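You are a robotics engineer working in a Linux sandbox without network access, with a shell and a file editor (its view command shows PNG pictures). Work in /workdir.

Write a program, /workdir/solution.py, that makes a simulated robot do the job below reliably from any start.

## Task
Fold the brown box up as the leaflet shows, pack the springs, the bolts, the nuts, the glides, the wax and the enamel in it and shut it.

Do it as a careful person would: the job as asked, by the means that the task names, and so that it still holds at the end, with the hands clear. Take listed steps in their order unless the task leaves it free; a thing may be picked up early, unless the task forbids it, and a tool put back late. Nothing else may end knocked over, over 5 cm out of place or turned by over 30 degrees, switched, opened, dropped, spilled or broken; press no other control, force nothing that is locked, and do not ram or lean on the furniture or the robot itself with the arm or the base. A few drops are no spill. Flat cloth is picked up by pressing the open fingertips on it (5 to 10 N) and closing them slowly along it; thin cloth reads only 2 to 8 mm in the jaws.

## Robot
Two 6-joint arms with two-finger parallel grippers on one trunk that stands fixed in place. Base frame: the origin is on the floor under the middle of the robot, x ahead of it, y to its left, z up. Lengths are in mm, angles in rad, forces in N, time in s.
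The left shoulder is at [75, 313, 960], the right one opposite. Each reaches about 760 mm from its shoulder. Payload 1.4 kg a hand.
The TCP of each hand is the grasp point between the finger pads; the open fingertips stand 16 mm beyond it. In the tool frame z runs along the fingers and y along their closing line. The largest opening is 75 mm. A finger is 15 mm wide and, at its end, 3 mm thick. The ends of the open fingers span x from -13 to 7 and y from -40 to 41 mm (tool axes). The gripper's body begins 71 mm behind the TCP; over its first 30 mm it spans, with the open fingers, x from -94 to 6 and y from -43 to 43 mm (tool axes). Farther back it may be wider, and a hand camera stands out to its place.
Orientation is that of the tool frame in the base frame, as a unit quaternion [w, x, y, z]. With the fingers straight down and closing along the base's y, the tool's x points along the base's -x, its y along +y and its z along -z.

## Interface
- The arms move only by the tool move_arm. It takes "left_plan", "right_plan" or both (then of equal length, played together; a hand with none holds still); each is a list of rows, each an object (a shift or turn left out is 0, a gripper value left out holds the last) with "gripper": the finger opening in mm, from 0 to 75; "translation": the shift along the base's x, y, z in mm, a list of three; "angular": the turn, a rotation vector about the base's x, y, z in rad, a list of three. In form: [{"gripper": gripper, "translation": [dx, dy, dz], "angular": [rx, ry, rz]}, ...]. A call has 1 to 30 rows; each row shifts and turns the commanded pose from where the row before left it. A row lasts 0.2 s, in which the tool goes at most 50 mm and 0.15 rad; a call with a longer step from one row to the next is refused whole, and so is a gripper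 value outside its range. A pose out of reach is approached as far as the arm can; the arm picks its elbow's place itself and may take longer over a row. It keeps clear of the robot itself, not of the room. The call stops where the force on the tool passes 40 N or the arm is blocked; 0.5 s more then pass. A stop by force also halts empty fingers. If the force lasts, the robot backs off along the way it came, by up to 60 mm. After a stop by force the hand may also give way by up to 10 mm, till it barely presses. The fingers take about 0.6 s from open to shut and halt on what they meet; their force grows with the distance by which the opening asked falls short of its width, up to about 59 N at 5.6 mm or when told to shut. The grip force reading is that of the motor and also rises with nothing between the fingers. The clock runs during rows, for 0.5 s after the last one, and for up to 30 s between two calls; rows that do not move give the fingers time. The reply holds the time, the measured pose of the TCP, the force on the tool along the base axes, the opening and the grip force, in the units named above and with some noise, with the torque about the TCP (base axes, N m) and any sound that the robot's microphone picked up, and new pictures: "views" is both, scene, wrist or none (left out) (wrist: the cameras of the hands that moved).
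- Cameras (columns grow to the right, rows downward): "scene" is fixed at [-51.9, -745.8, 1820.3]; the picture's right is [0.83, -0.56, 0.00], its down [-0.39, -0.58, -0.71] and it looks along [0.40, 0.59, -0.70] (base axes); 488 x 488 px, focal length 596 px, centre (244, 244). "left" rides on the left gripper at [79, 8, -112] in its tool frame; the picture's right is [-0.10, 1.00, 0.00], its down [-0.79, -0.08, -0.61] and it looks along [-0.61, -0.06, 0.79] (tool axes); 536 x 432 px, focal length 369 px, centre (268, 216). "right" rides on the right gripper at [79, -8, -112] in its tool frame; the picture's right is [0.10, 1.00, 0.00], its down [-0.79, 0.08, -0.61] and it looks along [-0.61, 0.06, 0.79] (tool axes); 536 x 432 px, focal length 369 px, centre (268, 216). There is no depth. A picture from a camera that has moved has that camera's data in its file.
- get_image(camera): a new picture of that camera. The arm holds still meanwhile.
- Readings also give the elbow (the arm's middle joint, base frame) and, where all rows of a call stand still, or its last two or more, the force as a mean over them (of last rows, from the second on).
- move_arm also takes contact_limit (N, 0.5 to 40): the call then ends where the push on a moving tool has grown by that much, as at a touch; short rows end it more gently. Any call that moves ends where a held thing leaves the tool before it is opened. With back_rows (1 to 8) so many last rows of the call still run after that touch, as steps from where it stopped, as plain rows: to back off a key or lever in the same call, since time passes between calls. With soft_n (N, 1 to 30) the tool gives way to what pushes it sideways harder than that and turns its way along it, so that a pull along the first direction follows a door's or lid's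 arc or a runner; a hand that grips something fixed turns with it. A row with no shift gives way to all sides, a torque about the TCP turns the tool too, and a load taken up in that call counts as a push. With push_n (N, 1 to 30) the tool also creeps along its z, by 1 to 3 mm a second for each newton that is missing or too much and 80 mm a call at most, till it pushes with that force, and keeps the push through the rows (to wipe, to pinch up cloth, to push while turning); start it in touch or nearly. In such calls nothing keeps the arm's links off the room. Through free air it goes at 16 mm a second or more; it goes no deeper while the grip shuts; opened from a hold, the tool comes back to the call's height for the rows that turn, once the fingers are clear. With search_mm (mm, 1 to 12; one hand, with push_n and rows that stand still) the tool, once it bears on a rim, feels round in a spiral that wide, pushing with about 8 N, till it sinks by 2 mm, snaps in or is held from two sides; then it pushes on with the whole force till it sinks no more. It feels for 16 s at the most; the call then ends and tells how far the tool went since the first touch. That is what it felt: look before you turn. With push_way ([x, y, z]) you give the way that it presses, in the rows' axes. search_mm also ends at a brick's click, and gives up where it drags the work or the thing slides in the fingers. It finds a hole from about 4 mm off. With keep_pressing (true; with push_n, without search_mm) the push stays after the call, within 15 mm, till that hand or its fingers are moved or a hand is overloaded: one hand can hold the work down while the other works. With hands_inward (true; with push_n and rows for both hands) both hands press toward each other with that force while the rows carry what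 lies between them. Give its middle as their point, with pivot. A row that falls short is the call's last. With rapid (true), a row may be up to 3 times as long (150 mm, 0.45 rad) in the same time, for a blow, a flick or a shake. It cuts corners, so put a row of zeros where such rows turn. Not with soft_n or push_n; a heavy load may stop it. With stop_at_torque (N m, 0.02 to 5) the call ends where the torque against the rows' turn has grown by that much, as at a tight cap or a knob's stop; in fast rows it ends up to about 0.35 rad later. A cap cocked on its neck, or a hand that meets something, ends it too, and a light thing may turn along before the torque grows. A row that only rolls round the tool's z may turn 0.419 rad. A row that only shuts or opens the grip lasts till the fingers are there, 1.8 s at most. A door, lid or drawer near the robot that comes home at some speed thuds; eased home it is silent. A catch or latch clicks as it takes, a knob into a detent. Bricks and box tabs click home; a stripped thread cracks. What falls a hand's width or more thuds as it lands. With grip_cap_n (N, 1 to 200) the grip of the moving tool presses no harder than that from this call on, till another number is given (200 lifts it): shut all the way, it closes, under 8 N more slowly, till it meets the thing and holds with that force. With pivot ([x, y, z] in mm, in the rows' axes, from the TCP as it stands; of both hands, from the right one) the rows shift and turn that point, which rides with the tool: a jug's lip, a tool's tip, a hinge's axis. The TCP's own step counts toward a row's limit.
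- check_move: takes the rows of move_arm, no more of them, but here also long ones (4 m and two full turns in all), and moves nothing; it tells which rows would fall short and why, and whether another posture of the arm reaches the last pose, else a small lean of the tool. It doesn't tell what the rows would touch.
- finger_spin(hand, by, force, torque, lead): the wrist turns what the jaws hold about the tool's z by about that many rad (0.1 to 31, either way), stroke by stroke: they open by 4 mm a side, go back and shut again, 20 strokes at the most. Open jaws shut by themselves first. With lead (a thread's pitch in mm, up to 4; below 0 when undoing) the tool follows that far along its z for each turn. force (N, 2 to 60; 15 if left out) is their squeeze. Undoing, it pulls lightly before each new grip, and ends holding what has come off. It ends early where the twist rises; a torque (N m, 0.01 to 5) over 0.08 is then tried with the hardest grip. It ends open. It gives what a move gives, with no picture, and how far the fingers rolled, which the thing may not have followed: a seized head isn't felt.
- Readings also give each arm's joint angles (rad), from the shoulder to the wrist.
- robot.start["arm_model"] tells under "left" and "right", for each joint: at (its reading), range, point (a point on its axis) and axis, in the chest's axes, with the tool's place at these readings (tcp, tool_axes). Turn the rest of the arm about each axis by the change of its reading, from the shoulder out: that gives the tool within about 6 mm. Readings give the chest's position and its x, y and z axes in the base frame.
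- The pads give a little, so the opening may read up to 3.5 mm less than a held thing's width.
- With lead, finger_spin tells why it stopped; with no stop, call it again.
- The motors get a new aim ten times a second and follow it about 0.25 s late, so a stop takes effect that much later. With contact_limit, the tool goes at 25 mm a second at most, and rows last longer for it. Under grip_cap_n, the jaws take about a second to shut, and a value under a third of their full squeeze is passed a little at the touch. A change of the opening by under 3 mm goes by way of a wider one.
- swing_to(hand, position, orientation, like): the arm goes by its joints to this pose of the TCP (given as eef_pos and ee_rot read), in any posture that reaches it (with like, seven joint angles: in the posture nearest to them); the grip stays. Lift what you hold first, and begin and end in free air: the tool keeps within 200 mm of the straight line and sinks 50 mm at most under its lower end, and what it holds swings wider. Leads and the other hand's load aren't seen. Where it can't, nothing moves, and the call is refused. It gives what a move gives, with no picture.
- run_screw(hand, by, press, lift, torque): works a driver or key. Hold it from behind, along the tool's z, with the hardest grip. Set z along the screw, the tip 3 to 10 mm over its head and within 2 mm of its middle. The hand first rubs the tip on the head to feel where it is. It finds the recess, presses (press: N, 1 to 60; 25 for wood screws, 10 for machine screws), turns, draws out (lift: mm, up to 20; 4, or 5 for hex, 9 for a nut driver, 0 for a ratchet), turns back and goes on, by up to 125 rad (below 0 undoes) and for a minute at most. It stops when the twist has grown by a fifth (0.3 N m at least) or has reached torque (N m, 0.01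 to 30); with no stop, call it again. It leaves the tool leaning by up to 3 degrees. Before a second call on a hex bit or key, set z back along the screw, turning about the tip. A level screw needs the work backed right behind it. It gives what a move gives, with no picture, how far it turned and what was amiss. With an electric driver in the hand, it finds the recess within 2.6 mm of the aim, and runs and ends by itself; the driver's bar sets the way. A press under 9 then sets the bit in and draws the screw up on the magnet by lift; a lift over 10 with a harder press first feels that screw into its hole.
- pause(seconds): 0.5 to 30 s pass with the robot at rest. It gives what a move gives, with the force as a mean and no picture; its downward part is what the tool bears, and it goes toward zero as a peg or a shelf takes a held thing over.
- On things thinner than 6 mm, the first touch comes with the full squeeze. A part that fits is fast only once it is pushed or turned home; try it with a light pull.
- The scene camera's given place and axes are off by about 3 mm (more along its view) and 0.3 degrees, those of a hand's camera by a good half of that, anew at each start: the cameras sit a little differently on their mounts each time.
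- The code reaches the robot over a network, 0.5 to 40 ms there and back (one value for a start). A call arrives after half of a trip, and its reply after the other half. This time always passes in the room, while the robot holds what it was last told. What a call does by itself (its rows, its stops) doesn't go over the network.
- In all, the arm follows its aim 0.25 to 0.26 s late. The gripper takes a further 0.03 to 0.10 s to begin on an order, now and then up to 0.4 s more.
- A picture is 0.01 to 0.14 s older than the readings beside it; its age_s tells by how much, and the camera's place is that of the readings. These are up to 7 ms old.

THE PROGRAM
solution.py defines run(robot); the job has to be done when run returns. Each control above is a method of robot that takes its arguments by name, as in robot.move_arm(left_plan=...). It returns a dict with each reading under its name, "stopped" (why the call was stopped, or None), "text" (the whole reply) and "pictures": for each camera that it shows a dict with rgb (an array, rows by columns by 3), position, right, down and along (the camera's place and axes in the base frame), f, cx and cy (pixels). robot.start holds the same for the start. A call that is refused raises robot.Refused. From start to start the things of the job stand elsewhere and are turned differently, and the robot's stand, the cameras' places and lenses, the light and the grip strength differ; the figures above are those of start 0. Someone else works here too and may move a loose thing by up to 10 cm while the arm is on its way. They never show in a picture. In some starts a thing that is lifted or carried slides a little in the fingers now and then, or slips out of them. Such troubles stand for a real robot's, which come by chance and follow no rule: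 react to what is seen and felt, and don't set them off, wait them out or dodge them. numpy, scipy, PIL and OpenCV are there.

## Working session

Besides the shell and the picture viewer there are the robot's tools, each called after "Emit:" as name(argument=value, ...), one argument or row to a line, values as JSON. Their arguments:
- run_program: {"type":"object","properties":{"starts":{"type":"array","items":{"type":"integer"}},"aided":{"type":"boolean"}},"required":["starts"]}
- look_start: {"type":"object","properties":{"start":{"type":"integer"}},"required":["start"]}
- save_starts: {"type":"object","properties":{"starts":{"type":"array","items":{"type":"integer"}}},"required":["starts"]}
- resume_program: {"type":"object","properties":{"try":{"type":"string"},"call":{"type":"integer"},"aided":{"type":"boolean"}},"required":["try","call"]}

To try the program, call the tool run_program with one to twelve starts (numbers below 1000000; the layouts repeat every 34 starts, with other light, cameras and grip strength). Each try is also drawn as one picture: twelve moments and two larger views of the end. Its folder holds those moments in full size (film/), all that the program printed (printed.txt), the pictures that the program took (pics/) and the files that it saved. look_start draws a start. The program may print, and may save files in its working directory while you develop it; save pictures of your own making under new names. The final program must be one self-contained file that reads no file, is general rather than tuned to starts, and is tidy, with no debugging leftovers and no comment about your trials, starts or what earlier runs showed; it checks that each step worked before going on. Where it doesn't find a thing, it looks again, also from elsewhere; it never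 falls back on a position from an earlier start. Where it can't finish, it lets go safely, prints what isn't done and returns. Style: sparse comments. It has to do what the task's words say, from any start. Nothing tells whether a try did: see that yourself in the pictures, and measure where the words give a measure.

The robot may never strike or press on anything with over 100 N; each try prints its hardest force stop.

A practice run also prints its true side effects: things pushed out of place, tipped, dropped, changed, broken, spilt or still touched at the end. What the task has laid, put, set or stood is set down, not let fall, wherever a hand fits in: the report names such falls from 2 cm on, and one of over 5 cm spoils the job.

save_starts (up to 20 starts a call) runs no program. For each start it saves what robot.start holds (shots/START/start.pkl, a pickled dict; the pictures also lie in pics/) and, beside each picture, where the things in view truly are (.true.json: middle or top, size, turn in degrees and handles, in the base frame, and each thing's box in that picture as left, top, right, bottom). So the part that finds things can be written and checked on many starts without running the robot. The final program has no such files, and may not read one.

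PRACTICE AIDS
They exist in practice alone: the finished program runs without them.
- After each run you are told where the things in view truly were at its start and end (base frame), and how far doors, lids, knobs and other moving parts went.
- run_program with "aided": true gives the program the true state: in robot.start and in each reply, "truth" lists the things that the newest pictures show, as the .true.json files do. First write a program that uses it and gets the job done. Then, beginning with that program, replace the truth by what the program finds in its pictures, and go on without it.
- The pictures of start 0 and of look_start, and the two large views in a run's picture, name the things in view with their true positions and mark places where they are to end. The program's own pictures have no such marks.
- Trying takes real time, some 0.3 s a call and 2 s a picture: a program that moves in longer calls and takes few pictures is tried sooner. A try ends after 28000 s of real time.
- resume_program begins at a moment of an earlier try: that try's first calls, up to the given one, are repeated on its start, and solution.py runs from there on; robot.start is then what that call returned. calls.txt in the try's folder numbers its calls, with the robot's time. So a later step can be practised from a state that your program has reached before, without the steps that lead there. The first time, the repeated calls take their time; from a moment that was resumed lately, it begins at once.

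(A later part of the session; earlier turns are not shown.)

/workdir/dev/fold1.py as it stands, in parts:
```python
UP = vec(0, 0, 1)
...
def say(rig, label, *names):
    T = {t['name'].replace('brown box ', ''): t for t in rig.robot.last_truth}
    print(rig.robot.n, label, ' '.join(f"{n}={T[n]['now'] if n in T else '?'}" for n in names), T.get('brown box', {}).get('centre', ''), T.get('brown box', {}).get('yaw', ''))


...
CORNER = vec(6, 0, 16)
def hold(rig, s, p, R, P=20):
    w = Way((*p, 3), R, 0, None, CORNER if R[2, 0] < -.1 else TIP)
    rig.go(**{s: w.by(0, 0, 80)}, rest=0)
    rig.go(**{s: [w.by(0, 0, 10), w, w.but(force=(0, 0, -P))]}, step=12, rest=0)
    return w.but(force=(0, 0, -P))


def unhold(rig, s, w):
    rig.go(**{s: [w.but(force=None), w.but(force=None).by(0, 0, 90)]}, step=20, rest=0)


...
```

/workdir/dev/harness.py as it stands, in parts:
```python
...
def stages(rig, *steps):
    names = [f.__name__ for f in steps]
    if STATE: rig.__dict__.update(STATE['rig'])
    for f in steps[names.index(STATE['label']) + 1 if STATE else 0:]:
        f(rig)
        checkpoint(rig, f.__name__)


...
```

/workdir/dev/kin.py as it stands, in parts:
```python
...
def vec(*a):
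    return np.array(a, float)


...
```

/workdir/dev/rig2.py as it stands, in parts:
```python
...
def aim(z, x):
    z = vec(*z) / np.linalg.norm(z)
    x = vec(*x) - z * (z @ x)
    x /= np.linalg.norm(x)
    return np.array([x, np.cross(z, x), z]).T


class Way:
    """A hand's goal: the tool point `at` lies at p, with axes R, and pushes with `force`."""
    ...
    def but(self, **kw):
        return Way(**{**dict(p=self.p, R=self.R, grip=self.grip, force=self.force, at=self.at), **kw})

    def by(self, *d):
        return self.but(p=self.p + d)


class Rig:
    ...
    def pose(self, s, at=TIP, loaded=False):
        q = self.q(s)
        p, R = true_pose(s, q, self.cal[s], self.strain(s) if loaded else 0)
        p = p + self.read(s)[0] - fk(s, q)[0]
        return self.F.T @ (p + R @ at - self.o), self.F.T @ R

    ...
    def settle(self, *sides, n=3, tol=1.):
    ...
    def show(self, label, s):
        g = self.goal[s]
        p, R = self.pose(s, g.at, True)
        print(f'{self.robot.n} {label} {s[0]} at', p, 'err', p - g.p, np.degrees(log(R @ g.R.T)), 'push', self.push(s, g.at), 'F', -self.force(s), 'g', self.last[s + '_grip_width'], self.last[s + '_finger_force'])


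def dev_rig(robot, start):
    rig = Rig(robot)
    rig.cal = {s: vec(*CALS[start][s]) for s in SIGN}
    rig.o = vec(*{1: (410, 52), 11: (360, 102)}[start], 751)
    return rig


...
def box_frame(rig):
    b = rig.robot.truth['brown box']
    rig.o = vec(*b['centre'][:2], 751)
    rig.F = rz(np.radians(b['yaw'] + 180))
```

Emit:
run_program(
  starts=[1],
  aided=true,
)

```text
start 1: the program ran to its end; ended at 121 s after 73 calls; force stops 0; side effects: none; picture: runs/018_start1/film.png
truly, at the start (base frame, mm): brown box middle [410.0, 52.0, 752.0], turned -180.0 degrees; springs middle [481.0, 409.0, 758.0], turned 53.0 degrees; brown box inside top [410.0, 50.0, 754.0], turned -180.0 degrees; bolts middle [496.0, 303.0, 761.0], turned -168.0 degrees; nuts middle [306.0, 376.0, 760.0], turned -105.0 degrees; glides middle [439.0, -501.0, 750.0], turned 39.0 degrees; wax middle [327.0, -497.0, 749.0], turned 58.0 degrees; enamel middle [229.0, -350.0, 756.0], turned 42.0 degrees; brown box right side middle [282.0, 52.0, 752.0], turned to 0.0 degrees (shut 90.0, open 0.0); brown box right front ear middle [282.0, 174.0, 752.0], turned to -0.0 degrees (shut 90.0, open 0.0); brown box right back ear middle [282.0, -71.0, 752.0], turned to 0.0 degrees (shut 90.0, open 0.0); brown box front wall middle [410.0, 175.0, 752.0], turned to -0.0 degrees (shut 90.0, open 0.0); brown box lid flap middle [410.0, -303.0, 752.0], turned to 0.0 degrees (shut 90.0, open 0.0); brown box wall top middle [410.0, 205.0, 752.0], turned to 0.0 degrees (shut 90.0, open 0.0); brown box inner wall middle [410.0, 234.0, 752.0], turned to 0.0 degrees (shut 90.0, open 0.0); packing board middle [410.0, -30.0, 745.0], turned -90.0 degrees
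truly, at the end (base frame, mm): brown box middle [395.0, 52.0, 752.0], turned -178.0 degrees; springs middle [481.0, 409.0, 758.0], turned 53.0 degrees; brown box inside top [395.0, 51.0, 754.0], turned -178.0 degrees; bolts middle [496.0, 303.0, 761.0], turned -168.0 degrees; nuts middle [306.0, 376.0, 760.0], turned -105.0 degrees; glides middle [439.0, -501.0, 750.0], turned 39.0 degrees; wax middle [327.0, -497.0, 749.0], turned 58.0 degrees; brown box left side middle [503.0, 56.0, 779.0], turned to 77.4 degrees (shut 90.0, open 0.0); brown box right side middle [267.0, 48.0, 754.0], turned to 3.2 degrees (shut 90.0, open 0.0); brown box left front ear middle [499.0, 179.0, 778.0], turned to -1.2 degrees (shut 90.0, open 0.0); packing board middle [410.0, -30.0, 745.0], turned -90.0 degrees; brown box left back ear middle [507.0, -66.0, 778.0], turned to -1.2 degrees (shut 90.0, open 0.0); brown box back wall middle [400.0, -71.0, 753.0], turned to 0.1 degrees (shut 90.0, open 0.0); brown box front wall middle [391.0, 176.0, 753.0], turned to 0.1 degrees (shut 90.0, open 0.0); brown box right back ear middle [272.0, -75.0, 754.0], turned to 0.1 degrees (shut 90.0, open 0.0); brown box right front ear middle [263.0, 170.0, 754.0], turned to 0.0 degrees (shut 90.0, open 0.0)
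truly, parts that move: brown box right side turns from 90 (shut) to 0 (open) degrees: 0 at the start, 0 to 3.6 on the way, 3.2 at the end; brown box right front ear turns from 90 (shut) to 0 (open) degrees: -0 at the start, -0 to -0 on the way, 0 at the end; brown box right back ear turns from 90 (shut) to 0 (open) degrees: 0 at the start, 0 to 0.1 on the way, 0.1 at the end; brown box front wall turns from 90 (shut) to 0 (open) degrees: -0 at the start, -0 to 0.2 on the way, 0.1 at the end; brown box lid flap turns from 90 (shut) to 0 (open) degrees: 0 at the start, 0 to 0 on the way, 0 at the end; brown box wall top turns from 90 (shut) to 0 (open) degrees: 0 at the start, 0 to 0 on the way, -0 at the end; brown box inner wall turns from 90 (shut) to 0 (open) degrees: 0 at the start, 0 to 0 on the way, -0 at the end; brown box lid turns from 90 (shut) to 0 (open) degrees: 0 at the start, -0.1 to 0 on the way, 0 at the end
 [400.0, 52.0, 752.0] -179.0
  STOP stopped in row 4 (left hand): the arm was blocked (arm near the other arm); the commanded pose is now the measured one []
33 138 f -1.6 p [ 7.5 -0.1 37.8] r 37.0 ang 106 right side=3.2 [400.0, 52.0, 752.0] -179.0
  STOP None [('left hand out of reach, approached as far as the arm can', 'row 2 (row 2: the arm would meet the other arm; short by 3.0 mm and 0.0 rad)')]
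34 146 f -1.7 p [ 9.7  0.2 36.5] r 36.3 ang 110 right side=3.2 [400.0, 52.0, 752.0] -179.0
  STOP stopped in row 2 (left hand): the arm was blocked (arm near the other arm); the commanded pose is now the measured one []
35 151 f -1.8 p [10.5 -0.3 36. ] r 36.1 ang 112 right side=3.2 [400.0, 52.0, 752.0] -179.0
  STOP stopped in row 3 (left hand): the arm was blocked (arm near the other arm); the commanded pose is now the measured one []
36 151 f -1.8 p [11.4  0.8 34.9] r 35.3 ang 114 right side=3.2 [400.0, 52.0, 752.0] -179.0
  STOP stopped in row 3 (left hand): the arm was blocked (arm near the other arm); the commanded pose is now the measured one []
38 off right side=3.2 [400.0, 52.0, 752.0] -179.0
== checkpoint near_over 40
43 pre l at [85.8 59.5 11.1] err [ 1.6 -0.5  2.1] [ 0.1 -0.2  0. ] push [ 0.1 -0.5 -1.1] F [ 0.4  0.6 -1.2] g 75.1 0.1
43 settled l at [85.8 59.5 11.1] err [ 1.6 -0.5  2.1] [ 0.1 -0.2  0. ] push [ 0.1 -0.5 -1.1] F [ 0.4  0.6 -1.2] g 75.1 0.1
47 pass 0 g 68.9 19.3 rest left side=3.1 [403.0, 53.0, 752.0] -179.0
50 pass 1 g 67.7 56.4 rest left side=17.1 [396.0, 53.0, 753.0] -178.0
== checkpoint far_side 51
61 70 left side=64.6 [395.0, 52.0, 752.0] -178.0
62 80 f 5.1 p [28.9 -5.5 45.3] r 52.5 ang 60 left side=70.5 [395.0, 52.0, 752.0] -178.0
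63 90 f 3.4 p [ 0.1 -4.6 44.6] r 43.1 ang 94 left side=102.0 [395.0, 52.0, 752.0] -178.0
64 102 f 2.7 p [-2.5 -4.5 44.6] r 43.2 ang 97 left side=106.0 [395.0, 52.0, 752.0] -178.0
65 114 f 3.3 p [-3.9 -4.9 44.2] r 42.8 ang 99 left side=108.6 [395.0, 52.0, 752.0] -178.0
66 126 f 3.8 p [-13.9  -3.8  37.8] r 38.9 ang 115 left side=122.3 [395.0, 52.0, 752.0] -178.0
67 138 f 4.4 p [-18.   -5.4  34.9] r 37.9 ang 123 left side=134.7 [395.0, 52.0, 752.0] -178.0
68 146 f 5.3 p [-19.5  -5.3  30.8] r 35.2 ang 128 left side=135.7 [395.0, 52.0, 752.0] -178.0
69 151 f 6.7 p [-16.2  -6.6  31. ] r 33.6 ang 124 left side=137.1 [395.0, 52.0, 752.0] -178.0
70 151 f 7.0 p [-16.7  -6.9  29.8] r 32.8 ang 126 left side=138.7 [395.0, 52.0, 752.0] -178.0
72 off left side=77.4 [395.0, 52.0, 752.0] -178.0
== checkpoint far_over 73
```

```bash
cd /workdir; head -32 $(ls -d runs/* | tail -1)/printed.txt | cut -c1-170
```

```text
3 pre l at [-84.6  29.1   9.2] err [-0.4 -0.9  0.2] [ 0.3  0.4 -0.1] push [ 0.7 -0.2 -0.8] F [ 0.1  0.7 -2.4] g 74.9 0.0
6 settled l at [-85.6  30.5   8.7] err [-1.4  0.5 -0.3] [ 0.2  0.3 -0.2] push [ 0.3  0.  -0.5] F [ 1.6 -1.8 -1.6] g 74.9 0.2
10 pass 0 g 68.4 47.9 rest right side=0.6 [407.0, 52.0, 752.0] -180.0
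13 pass 1 g 67.8 24.6 rest right side=2.6 [401.0, 52.0, 752.0] -179.0
16 pass 2 g 66.8 38.6 rest right side=2.8 [399.0, 52.0, 752.0] -179.0
19 pass 3 g 66.2 51.5 rest right side=3.6 [398.0, 52.0, 752.0] -179.0
== checkpoint near_side 20
  STOP None [('right hand out of reach, approached as far as the arm can', 'row 9 (row 9: the arm would meet the other arm; short by 8.0 mm and 0.035 rad)')]
27 70 right side=3.2 [400.0, 52.0, 752.0] -179.0
28 80 f 0.7 p [ 9.2 -7.3 38.2] r 37.8 ang 109 right side=3.2 [400.0, 52.0, 752.0] -179.0
29 90 f -0.3 p [ 4.1 -2.5 40.5] r 39.2 ang 100 right side=3.2 [400.0, 52.0, 752.0] -179.0
30 102 f -0.0 p [ 1.9  0.7 39.7] r 38.2 ang 97 right side=3.2 [400.0, 52.0, 752.0] -179.0
  STOP None [('left hand out of reach, approached as far as the arm can', 'row 1 (row 1: the arm would meet the other arm; short by 4.0 mm and 0.0 rad)')]
31 114 f -0.2 p [ 2.7 -1.1 40.3] r 38.9 ang 98 right side=3.2 [400.0, 52.0, 752.0] -179.0
  STOP stopped in row 2 (left hand): the arm was blocked (arm near the other arm); the commanded pose is now the measured one []
32 126 f -0.7 p [ 3.3 -0.8 39.8] r 38.4 ang 99 right side=3.2 [400.0, 52.0, 752.0] -179.0
  STOP stopped in row 4 (left hand): the arm was blocked (arm near the other arm); the commanded pose is now the measured one []
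33 138 f -1.6 p [ 7.5 -0.1 37.8] r 37.0 ang 106 right side=3.2 [400.0, 52.0, 752.0] -179.0
  STOP None [('left hand out of reach, approached as far as the arm can', 'row 2 (row 2: the arm would meet the other arm; short by 3.0 mm and 0.0 rad)')]
34 146 f -1.7 p [ 9.7  0.2 36.5] r 36.3 ang 110 right side=3.2 [400.0, 52.0, 752.0] -179.0
  STOP stopped in row 2 (left hand): the arm was blocked (arm near the other arm); the commanded pose is now the measured one []
35 151 f -1.8 p [10.5 -0.3 36. ] r 36.1 ang 112 right side=3.2 [400.0, 52.0, 752.0] -179.0
  STOP stopped in row 3 (left hand): the arm was blocked (arm near the other arm); the commanded pose is now the measured one []
36 151 f -1.8 p [11.4  0.8 34.9] r 35.3 ang 114 right side=3.2 [400.0, 52.0, 752.0] -179.0
  STOP stopped in row 3 (left hand): the arm was blocked (arm near the other arm); the commanded pose is now the measured one []
38 off right side=3.2 [400.0, 52.0, 752.0] -179.0
== checkpoint near_over 40
43 pre l at [85.8 59.5 11.1] err [ 1.6 -0.5  2.1] [ 0.1 -0.2  0. ] push [ 0.1 -0.5 -1.1] F [ 0.4  0.6 -1.2] g 75.1 0.1
43 settled l at [85.8 59.5 11.1] err [ 1.6 -0.5  2.1] [ 0.1 -0.2  0. ] push [ 0.1 -0.5 -1.1] F [ 0.4  0.6 -1.2] g 75.1 0.1
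47 pass 0 g 68.9 19.3 rest left side=3.1 [403.0, 53.0, 752.0] -179.0
50 pass 1 g 67.7 56.4 rest left side=17.1 [396.0, 53.0, 753.0] -178.0
== checkpoint far_side 51
```

```bash
cd /workdir; ls; ls dev; wc -l dev/*.py
```

```text
__pycache__
dev
pics
runs
shots
solution.py
start0
build.sh
cal_004_start1.pkl
cal_004_start11.pkl
cals.py
exp1.py
exp2.py
exp3.py
exp4.py
exp5.py
exp_cal.py
exp_grip.py
fit0.py
fold1.py
harness.py
kin.py
mkstate.py
mont.py
rect.py
rig0.py
rig1.py
rig2.py
rigmod.py
state.py
t1.py
t2.py
t3.py
t4.py
t5.py
t6.py
t7.py
tools.py
v.py
    2 dev/cals.py
   24 dev/exp1.py
   20 dev/exp2.py
    9 dev/exp3.py
   47 dev/exp4.py
   47 dev/exp5.py
   29 dev/exp_cal.py
   21 dev/exp_grip.py
   85 dev/fit0.py
  122 dev/fold1.py
   62 dev/harness.py
   73 dev/kin.py
    6 dev/mkstate.py
   14 dev/mont.py
   16 dev/rect.py
   40 dev/rig0.py
  128 dev/rig1.py
  163 dev/rig2.py
  181 dev/rigmod.py
    2 dev/state.py
   19 dev/t1.py
   38 dev/t2.py
   20 dev/t3.py
   36 dev/t4.py
   21 dev/t5.py
   26 dev/t6.py
   40 dev/t7.py
   25 dev/tools.py
    5 dev/v.py
 1321 total
```

```bash
cd /workdir/dev; cat kin.py rig2.py fold1.py harness.py build.sh mkstate.py
```

```text
import numpy as np
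import cv2
from scipy.spatial.transform import Rotation as Rot

DOWN = np.diag([-1.0, 1.0, -1.0])
LIMITS = np.array([[-2.58, 3.02], [-1.535, 2.059], [0.035, 3.054], [-1.535, 1.535], [0.035, 3.106], [-2.059, 2.059]])
UPPER, FORE, FORE_BEND, WRIST = 264.0, 252.3, 0.2403, 74.0
TCP_OFF = np.array([44.0, 0.0, 166.4])
SIGN = {'left': 1.0, 'right': -1.0}


def vec(*a):
    return np.array(a, float)


def turn(v):
    return cv2.Rodrigues(np.asarray(v, float))[0]


def log(R):
    return Rot.from_matrix(R).as_rotvec()


def rx(a): return turn([a, 0, 0])
def ry(a): return turn([0, a, 0])
def rz(a): return turn([0, 0, a])


def quat(q):
    return Rot.from_quat([q[1], q[2], q[3], q[0]]).as_matrix()


def chain(side, q):
    """Joint points, joint axes, TCP and tool axes for six joint angles."""
    s = SIGN[side]
    A = rz(-s * q[0])
    up, out, n = A[:, 2], A[:, 0], A[:, 1]
    p1 = vec(60, 300 * s, 960)
    p2 = p1 + 20 * out
    p3 = p2 + UPPER * (np.sin(q[1]) * out + np.cos(q[1]) * up)
    a = q[1] + q[2] - FORE_BEND
    p4 = p3 + FORE * (np.sin(a) * out + np.cos(a) * up)
    B = A @ ry(q[1] + q[2] + q[3])
    p5 = p4 + WRIST * B[:, 2]
    C = B @ rx(-s * (q[4] - np.pi / 2))
    R = C @ rz(-s * q[5])
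    axes = np.array([-s * up, n, n, n, -s * B[:, 0], -s * C[:, 2]])
    return np.array([p1, p2, p3, p4, p5, p5]), axes, p5 + R @ TCP_OFF, R


def fk(side, q):
    return chain(side, q)[2:]


def ik(side, p, R):
    """Joint angles for a tool pose and the margin (rad) to the nearest limit; below 0 it is out of reach."""
    s = SIGN[side]
    w = p - R @ TCP_OFF - vec(60, 300 * s, 960)
    az = np.arctan2(w[1], w[0])
    A = rz(az)
    z = A.T @ R[:, 2]
    pitch = np.arctan2(z[0], z[2]) % (2 * np.pi)
    yaw = -np.arcsin(np.clip(z[1], -1, 1))
    M = (A @ ry(pitch) @ rx(yaw)).T @ R
    r = np.hypot(w[0], w[1]) - 20 - WRIST * np.sin(pitch)
    h = w[2] - WRIST * np.cos(pitch)
    d = np.hypot(r, h)
    bend = np.arccos(np.clip((d * d - UPPER ** 2 - FORE ** 2) / (2 * UPPER * FORE), -1, 1))
    q2 = np.arctan2(r, h) - np.arctan2(FORE * np.sin(bend), UPPER + FORE * np.cos(bend))
    q3 = bend + FORE_BEND
    q = vec(-s * az, q2, q3, pitch - q2 - q3, np.pi / 2 - s * yaw, -s * np.arctan2(M[1, 0], M[0, 0]))
    margin = min((q - LIMITS[:, 0]).min(), (LIMITS[:, 1] - q).min(), (UPPER + FORE - 6 - d) / 150)
    return q, margin


FLEX = vec(0, 0.03, 0.11, 0.33, 0.53, 0)
PLAY = vec(0, 0.11, 0.15, 0.14, 0.12, 0)
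MASSES = vec(1.2, 1.0, 0.45, 0.4, 0.7) * 9.81e-3
STIFF = vec(200, 330, 300, 12, 12, 9)
STICK = np.radians([.1, .28, .2, .5, .52, .58])
TIP = vec(0, 0, 16)


def true_pose(side, q, x, load=0):
    pts, axes, p, R = chain(side, q)
    cs = np.array([(pts[1] + pts[2]) / 2, (pts[2] + pts[3]) / 2, (pts[3] + pts[4]) / 2, pts[4] + R[:, 2] * 20, pts[4] + R @ vec(5, 0, 70)])
    t = np.zeros(6)
    for j in range(1, 6):
        d = MASSES[j - 1:] @ (cs[j - 1:] - pts[j])
        t[j] = d[0] * axes[j][1] - d[1] * axes[j][0]
    t = t - load
    p, R = fk(side, q + np.radians(x[:6] + FLEX * t + PLAY * np.tanh(t / .05)))
    B = turn(np.radians(x[9:12]))
    o = vec(60, 300 * SIGN[side], 920)
    return B @ (p - o) + o + x[6:9], B @ R


def aim(z, x):
    z = vec(*z) / np.linalg.norm(z)
    x = vec(*x) - z * (z @ x)
    x /= np.linalg.norm(x)
    return np.array([x, np.cross(z, x), z]).T


class Way:
    """A hand's goal: the tool point `at` lies at p, with axes R, and pushes with `force`."""
    def __init__(self, p, R, grip=None, force=None, at=TIP):
        self.p, self.R, self.grip, self.at = vec(*p), R, grip, vec(*at)
        self.force = None if force is None else vec(*force)

    def but(self, **kw):
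        return Way(**{**dict(p=self.p, R=self.R, grip=self.grip, force=self.force, at=self.at), **kw})

    def by(self, *d):
        return self.but(p=self.p + d)


class Rig:
    def __init__(self, robot):
        self.robot = robot
        self.last = robot.start
        self.cal = {s: np.zeros(18) for s in SIGN}
        self.o, self.F = vec(0, 0, 0), np.eye(3)
        self.cmd = {s: self.read(s) for s in SIGN}
        self.goal = {}
        self.aim = {s: self.q(s) for s in SIGN}
        self.drag = {s: np.zeros(6) for s in SIGN}

    def read(self, s):
        return vec(*self.last[s + '_eef_pos']), quat(self.last[s + '_ee_rot'])

    def q(self, s):
        return np.delete(self.last[s + '_joint angles'], 2)

    def strain(self, s):
        return STIFF * (ik(s, *self.cmd[s])[0] - ik(s, *self.read(s))[0])

    def pose(self, s, at=TIP, loaded=False):
        q = self.q(s)
        p, R = true_pose(s, q, self.cal[s], self.strain(s) if loaded else 0)
        p = p + self.read(s)[0] - fk(s, q)[0]
        return self.F.T @ (p + R @ at - self.o), self.F.T @ R

    def push(self, s, at=TIP):
        """The force that the tool exerts, from how far the joints trail their aims."""
        pts, axes, p, R = chain(s, self.q(s))
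        J = np.cross(axes, p + R @ at - pts) / 1000
        doubt = STIFF * np.maximum(STICK, .004)
        return self.F.T @ np.linalg.lstsq(J / doubt[:, None], (self.strain(s) - STIFF * self.drag[s]) / doubt, rcond=None)[0]

    def force(self, s):
        return self.F.T @ vec(*self.last.get(s + '_mean force', self.last[s + '_contact_force']))

    def joints(self, s, w):
        """Joint readings at which the hand is truly at w, the torques for its push, and the margin of reach."""
        R = self.F @ w.R
        p = self.F @ w.p + self.o - R @ w.at
        pr, Rr, tau = p.copy(), R, np.zeros(6)
        for _ in range(3):
            q, m = ik(s, pr, Rr)
            pts, axes, p0, R0 = chain(s, q)
            if w.force is not None:
                tau = (np.cross(p0 + R0 @ w.at - pts, self.F @ w.force) * axes).sum(1) / 1000
            pt, Rt = true_pose(s, q, self.cal[s], tau)
            pr, Rr = p - (pt - p0), R0 @ Rt.T @ R
        q, m = ik(s, pr, Rr)
        return q, tau, m

    def to_read(self, s, w):
        q, tau, m = self.joints(s, w)
        if w is not self.goal.get(s):
            self.drag[s] = np.clip(self.drag[s] + 4 * (q - self.aim[s]), -STICK, STICK)
        self.aim[s] = q
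        return *fk(s, q + tau / STIFF + self.drag[s]), m

    def go(self, left=None, right=None, step=35, rot=.12, rest=1, views='none', **kw):
        goals = {s: g if isinstance(g, list) else [g] for s, g in (('left', left), ('right', right)) if g is not None}
        plans = {s: [] for s in goals}
        for k in range(max(len(g) for g in goals.values())):
            seg = {}
            for s, g in goals.items():
                w = g[min(k, len(g) - 1)]
                p, R, m = self.to_read(s, w)
                if m < 0: print('  REACH', s, w.p, np.degrees(ik(s, p, R)[0]), round(m, 2))
                seg[s] = (p - self.cmd[s][0], log(R @ self.cmd[s][1].T), w.grip)
                self.cmd[s] = (p, R)
                self.goal[s] = w
            n = int(max(1, *[np.ceil(max(np.linalg.norm(d) / step, np.linalg.norm(a) / rot)) for d, a, _ in seg.values()]))
            for s, (d, a, g) in seg.items():
                row = {'translation': (d / n).tolist(), 'angular': (a / n).tolist()}
                if g is not None: row['gripper'] = float(g)
                plans[s] += [row] * n
        for s in plans: plans[s] += [{}] * rest
        n = len(next(iter(plans.values())))
        for i in range(0, n, 30):
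            self.last = self.robot.move_arm(**{s + '_plan': p[i:i + 30] for s, p in plans.items()}, views=views if i + 30 >= n else 'none', **kw)
            short = [k for k in self.last if 'out of reach' in k]
            if self.last['stopped'] or short:
                print('  STOP', self.last['stopped'], [(k, self.last[k]) for k in short])
                for s in plans: self.cmd[s] = self.read(s)
                break
        return self.last

    def settle(self, *sides, n=3, tol=1.):
        for _ in range(n):
            todo = {s: self.goal[s] for s in sides if abs(self.goal[s].p - self.pose(s, self.goal[s].at)[0]).max() > tol}
            if not todo: break
            for s in todo:
                e = self.aim[s] - self.q(s)
                fresh = np.where(e * self.drag[s] > 0, self.drag[s] + e, np.sign(e) * STICK * .8)
                self.drag[s] = np.where(abs(e) > vec(1, 1, 1.5, 2.5, 2.5, 5) * 1e-3, fresh, self.drag[s])
            self.go(**todo, rest=0)

    def show(self, label, s):
        g = self.goal[s]
        p, R = self.pose(s, g.at, True)
        print(f'{self.robot.n} {label} {s[0]} at', p, 'err', p - g.p, np.degrees(log(R @ g.R.T)), 'push', self.push(s, g.at), 'F', -self.force(s), 'g', self.last[s + '_grip_width'], self.last[s + '_finger_force'])


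def dev_rig(robot, start):
    rig = Rig(robot)
    rig.cal = {s: vec(*CALS[start][s]) for s in SIGN}
    rig.o = vec(*{1: (410, 52), 11: (360, 102)}[start], 751)
    return rig


def angles(robot, *names):
    T = {t['name'].replace('brown box ', ''): t for t in robot.last_truth}
    b = T.get('brown box')
    return (f"box {b['centre']} y{b['yaw']} t{b['tilt']} " if b else '') + ' '.join(f"{n}={t['now']:.0f}" for n, t in T.items() if 'now' in t and (abs(t['now']) > 0.6 or n in names))


def box_frame(rig):
    b = rig.robot.truth['brown box']
    rig.o = vec(*b['centre'][:2], 751)
    rig.F = rz(np.radians(b['yaw'] + 180))


UP = vec(0, 0, 1)
D = (0, 0, -1)
K_CREASE = 0.5 / 185


def say(rig, label, *names):
    T = {t['name'].replace('brown box ', ''): t for t in rig.robot.last_truth}
    print(rig.robot.n, label, ' '.join(f"{n}={T[n]['now'] if n in T else '?'}" for n in names), T.get('brown box', {}).get('centre', ''), T.get('brown box', {}).get('yaw', ''))


def moment(deg, width):
    return K_CREASE * width * np.radians(min(deg, .34 * deg + 13))


def raise_flap(rig, s, hinge, u, L, R0, name, P=20, N=12, enough=12):
    G = 74.5
    a = G - 4 - L
    axis = np.cross(u, UP)
    sd = -np.sign(R0[:, 1] @ u)
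    A = vec(*hinge, 3) - a * u
    r0 = -2.7

    def way(roll, d, grip=None, force=(0, 0, -P), dz=0):
        return Way(A + dz * UP, turn(axis * np.radians(roll)) @ R0, grip, force, (0, sd * d / 2, 16))

    def go(w, **kw):
        rig.go(**{s: w}, **{'rot': .07, 'rest': 0, **kw})
    go(way(0, G, G, force=None, dz=70), rot=.12)
    go([way(r0, G, G, force=None, dz=14), way(r0, G, G, force=None, dz=6)]); rig.show('pre', s); rig.settle(s); rig.show('settled', s)
    go([way(r0, G, force=None), way(r0, G)], step=6)
    d0 = a + L
    for k in range(4):
        rr, dd = (16, 68) if rig.robot.truth[name]['now'] < 3 else (28, 61)
        go(way(r0, d0 - 1, 0), rest=4, grip_cap_n=N)
        g0 = rig.last[s + '_grip_width']
        go(way(rr, dd), rot=.06); g = rig.last[s + '_grip_width']
        go([way(rr, G, G), way(r0, G, G)], views='wrist'); say(rig, f'pass {k} g {g0} {g} rest', name)
        if rig.robot.truth[name]['now'] > enough: break
    go([way(0, G, force=None), way(0, G, force=None, dz=75)], step=20, views='wrist')
    box_frame(rig)


CORNER = vec(6, 0, 16)


def hold(rig, s, p, R, P=20):
    w = Way((*p, 3), R, 0, None, CORNER if R[2, 0] < -.1 else TIP)
    rig.go(**{s: w.by(0, 0, 80)}, rest=0)
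    rig.go(**{s: [w.by(0, 0, 10), w, w.but(force=(0, 0, -P))]}, step=12, rest=0)
    return w.but(force=(0, 0, -P))


def unhold(rig, s, w):
    rig.go(**{s: [w.but(force=None), w.but(force=None).by(0, 0, 90)]}, step=20, rest=0)


def fold_down(rig, s, h, hw, hinge, u, R, name, final=151):
    th = rig.robot.truth[name]['now']
    H = vec(*hinge, 0)

    def normal(deg):
        t = np.radians(max(deg, 90))
        return -u * np.sin(t) + UP * np.cos(t)

    def way(deg, f, r=38):
        t = np.radians(deg)
        if deg < 85:
            p = (53 * np.cos(t) + 4) * u + min(53 * (np.sin(t) - np.sin(np.radians(th))) + 3, 34) * UP
        else:
            p = (r * np.cos(t) + 3 * np.sin(t)) * u + (1.5 + r * np.sin(t) - 3 * np.cos(t)) * UP
        return Way(H + p, R, 0, normal(deg) * f, CORNER)

    def go(w, **kw):
        f = w[-1].force * (1, 1, 0)
        rig.go(**{s: w, h: hw.but(force=hw.force - .5 * f)}, step=8, rest=0, **kw)
    rig.go(**{s: way(th, 0).by(*(u * 8 + UP * 60))}, grip_cap_n=10)
    rig.go(**{s: way(th, 0).by(*u * 8)}, step=20); rig.settle(s)
    go([way(th, 0), way(th, 7)])
    go([way(d, f) for d, f in ((th + 10, 7.5), (40, 7), (55, 6), (70, 4))], views='wrist'); say(rig, '70', name)
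    f = 4
    for deg in (80, 90, 102, 114, 126, 138, final - 5, final, final):
        go([way(deg, f)], views='wrist' if deg in (90, 126, final) else 'none')
        p = rig.pose(s, CORNER, True)[0] - H
        f = rig.push(s, CORNER) @ normal(deg)
        r = np.hypot(p @ u, p[2] - 1.5)
        say(rig, f"{deg} f {f:.1f} p {p} r {r:.1f} ang {np.degrees(np.arctan2(p[2] - 1.5, p @ u) + 3 / r):.0f}", name)
    go([way(d, f * (d - 88) / 63 * .8) for d in (135, 120, 105, 90)] + [way(90, 0).by(*u * 10)])
    rig.go(**{s: way(90, 0).by(*(u * 10 + UP * 55))}, views='wrist'); say(rig, 'off', name)


def near_side(rig):
    rig.go(left=Way((-80, 30, 110), aim(D, (-1, 1, 0)), 75), right=Way((0, -200, 130), aim(D, (-1, -1, 0)), 0))
    raise_flap(rig, 'left', (-101.6, 30), vec(-1, 0, 0), 53.1, aim(D, (0, 1, 0)), 'right side')


def near_over(rig):
    rig.go(left=Way((-150, 30, 90), aim(D, (0, 1, 0)), 0), grip_cap_n=10)
    hw = hold(rig, 'right', (60, 0), aim((0, .45, -.9), (0, -1, 0)))
    fold_down(rig, 'left', 'right', hw, (-101.6, 5), vec(-1, 0, 0), aim((0, -.2, -1), (0, 1, 0)), 'right side')
    unhold(rig, 'right', hw)
    rig.go(right=Way((0, -200, 130), aim(D, (-1, -1, 0)), 0))
    box_frame(rig)


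def far_side(rig):
    rig.go(left=Way((0, 60, 110), aim(D, (-1, 0, 0)), 75))
    raise_flap(rig, 'left', (101.6, 60), vec(1, 0, 0), 53.1, aim((0, -.15, -1), (0, -1, 0)), 'left side')


def far_over(rig):
    rig.go(left=Way((150, 30, 80), aim((0, -.4, -1), (0, -1, 0)), 0), grip_cap_n=10)
    hw = hold(rig, 'right', (-60, 0), aim((0, .45, -.9), (0, -1, 0)))
    fold_down(rig, 'left', 'right', hw, (101.6, 5), vec(1, 0, 0), aim((0, -.4, -1), (0, -1, 0)), 'left side')
    unhold(rig, 'right', hw)
    box_frame(rig)


def run(robot):
    rig = dev_rig(robot, 1)
    stages(rig, near_side, near_over, far_side, far_over)


import pickle as _pk


class _Logged:
    def __init__(self, robot):
        self._r = robot
        self.start = robot.start
        self.Refused = robot.Refused
        self._f = open('log.pkl', 'wb')
        self.n = 0
        self.truth = {}
        if STATE: self.n, self.truth = STATE['n'], STATE['truth']
        self._note('start', {}, robot.start)

    def _note(self, name, kw, out):
        o = dict(out)
        o['pictures'] = {c: {**{k: v for k, v in p.items() if k != 'rgb'}, 'png': cv2.imencode('.png', p['rgb'])[1]}
                         for c, p in out.get('pictures', {}).items()}
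        self.last_truth = out.get('truth', []) or []
        for t in self.last_truth:
            self.truth[t['name'].replace('brown box ', '')] = t
        _pk.dump((self.n, name, kw, o), self._f)
        self._f.flush()
        for k in out:
            if 'sound' in k or 'heard' in k: print('   HEARD', self.n, k, out[k])

    def mark(self, label, **data):
        _pk.dump((self.n, 'mark', dict(label=label, **data), {}), self._f)
        self._f.flush()

    def __getattr__(self, name):
        fn = getattr(self._r, name)

        def call(**kw):
            out = fn(**kw)
            self.n += 1
            self._note(name, kw, out)
            return out
        return call


def checkpoint(rig, label):
    rig.robot.mark(label, state=dict(n=rig.robot.n, truth=rig.robot.truth, label=label, rig={k: v for k, v in rig.__dict__.items() if k not in ('robot', 'last', 'goal')}))
    print('== checkpoint', label, rig.robot.n)


def stages(rig, *steps):
    names = [f.__name__ for f in steps]
    if STATE: rig.__dict__.update(STATE['rig'])
    for f in steps[names.index(STATE['label']) + 1 if STATE else 0:]:
        f(rig)
        checkpoint(rig, f.__name__)


_run = run


def run(robot):
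    np.set_printoptions(precision=1, suppress=True, linewidth=200)
    _run(_Logged(robot))
#!/bin/bash
cd /workdir/dev; cat "$@" > ../solution.py; python3 -m py_compile ../solution.py
from tools import *
import base64
if len(sys.argv)<3: open('state.py','w').write('\nSTATE = None\n')
else:
    st=[kw['state'] for n,name,kw,o in load(sys.argv[1]) if name=='mark' and kw['label']==sys.argv[2]][-1]
    open('state.py','w').write(f'\nimport pickle, base64\nSTATE = pickle.loads(base64.b64decode({base64.b64encode(pickle.dumps(st))!r}))\n');print('resume',rundir(sys.argv[1]),st['n'])
```

View /workdir/start0/pics/000_scene.png

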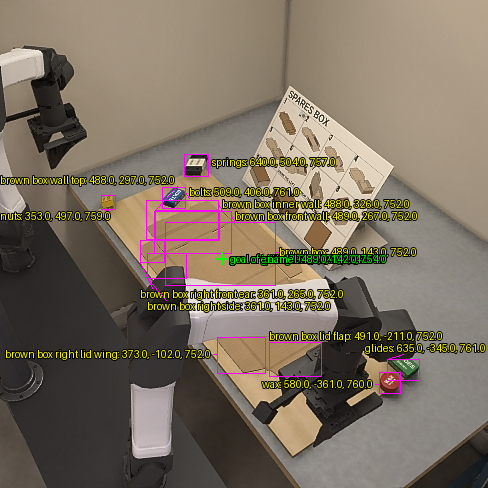

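```bash
cd /workdir/dev; cat tools.py v.py; cat > exp6.py <<'EOF'


def lift_edge(rig, s, h, hw, hinge, u, L, R, name, N=10, fine=True):
    H = vec(*hinge, 0)

    def way(deg, f, down=0):
        t = np.radians(deg)
        return Way(H + (L * np.cos(t) + 3) * u + L * np.sin(t) * UP, R, 0, -u * f - UP * down, CORNER)

    def go(w, **kw):
        f = w[-1].force * (1, 1, 0)
        rig.go(**{s: w, h: hw.but(force=hw.force - .5 * f)}, step=8, rest=0, **kw)
    rig.go(**{s: way(0, 0).by(*(u * 6 + UP * 60))}, grip_cap_n=10)
    rig.go(**{s: way(0, 0).by(*(u * 6 + UP * 6))}, step=20); rig.settle(s); rig.show('pre', s)
    go([way(0, 0).by(*u * 6), way(0, 0, 4).by(*u * 6)]); rig.show('down', s)
    go([way(0, N + 2, 4)], views='wrist'); rig.show('push', s); say(rig, 'push', name)
    for d in (0, 5, 10, 15, 22, 30, 40, 50):
        go([way(d, N if d < 25 else N * .75)], views='wrist'); rig.show(str(d), s); say(rig, str(d), name)
        if (rig.pose(s, CORNER, True)[0] - rig.goal[s].p) @ u < -12: break
    go([way(d, 0).by(*u * 8)]); rig.go(**{s: way(d, 0).by(*(u * 8 + UP * 40))}, views='wrist'); say(rig, 'rest', name)


def near_try(rig):
    rig.go(left=Way((-150, 30, 110), aim(D, (-1, 1, 0)), 0), right=Way((0, -200, 130), aim(D, (-1, -1, 0)), 0), grip_cap_n=10)
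    hw = hold(rig, 'right', (60, -15), aim((.1, .5, -.87), (-1, 0, 0)))
    lift_edge(rig, 'left', 'right', hw, (-101.6, 10), vec(-1, 0, 0), 53.1, aim((.15, -.35, -1), (0, 1, 0)), 'right side')
    unhold(rig, 'right', hw)
    box_frame(rig)


def far_try(rig):
    rig.go(left=Way((-60, 120, 110), aim(D, (-1, 0, 0)), 0), right=Way((-60, -150, 130), aim(D, (-1, -1, 0)), 0))
    rig.go(left=Way((120, 120, 110), aim((0, -.2, -1), (0, -1, 0)), 0))
    hw = hold(rig, 'right', (-50, -5), aim((.1, .5, -.87), (-1, 0, 0)))
    lift_edge(rig, 'left', 'right', hw, (101.6, 25), vec(1, 0, 0), 53.1, aim((0, -.3, -1), (0, -1, 0)), 'left side')
    unhold(rig, 'right', hw)


def run(robot):
    rig = dev_rig(robot, 1)
    stages(rig, near_try, far_try)
EOF
python3 mkstate.py; ./build.sh kin.py cals.py state.py rig2.py fold1.py exp6.py harness.py
```

```text
import sys,pickle,glob,cv2,numpy as np
sys.path.insert(0,'/workdir/dev')
np.set_printoptions(precision=1,suppress=True,linewidth=200)
def rundir(r):
    r=str(r)
    return sorted(glob.glob(f'/workdir/runs/{r}*'))[-1] if not r.startswith('/') else r
def load(r):
    d=rundir(r) if not glob.glob(f'/workdir/runs/{r}') else f'/workdir/runs/{r}'
    f=open(d+'/log.pkl','rb');out=[]
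    while True:
        try: n,name,kw,o=pickle.load(f)
        except EOFError: break
        for p in o.get('pictures',{}).values(): p['rgb']=cv2.imdecode(p.pop('png'),1)
        out.append((n,name,kw,o))
    return out
def sheet(ims,cols=3,scale=1.,out='/workdir/pics/m.png',labels=None):
    ims=[cv2.resize(i,None,fx=scale,fy=scale,interpolation=cv2.INTER_AREA if scale<1 else cv2.INTER_CUBIC) for i in ims]
    h=max(i.shape[0] for i in ims);w=max(i.shape[1] for i in ims)
    W=np.zeros((h*((len(ims)+cols-1)//cols),w*cols,3),np.uint8)
    for k,i in enumerate(ims):
        if i.ndim==2: i=np.dstack([i]*3)
        i=np.ascontiguousarray(i)
        if labels: cv2.putText(i,str(labels[k]),(3,14),0,.5,(255,255,0),1,cv2.LINE_AA)
        W[(k//cols)*h:(k//cols)*h+i.shape[0],(k%cols)*w:(k%cols)*w+i.shape[1]]=i
    cv2.imwrite(out,W[...,::-1])
from tools import *
run,cam,cols,scale=sys.argv[1],sys.argv[2],int(sys.argv[3]),float(sys.argv[4])
L=load(run);want=[int(a) for a in sys.argv[5:]]
S=[(f'{n}{c[0]}',p['rgb']) for n,_,_,o in L[1:] for c,p in o.get('pictures',{}).items() if c[0] in cam and (not want or n in want)]
print([l for l,_ in S]);sheet([i for _,i in S],cols,scale,labels=[l for l,_ in S])
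```

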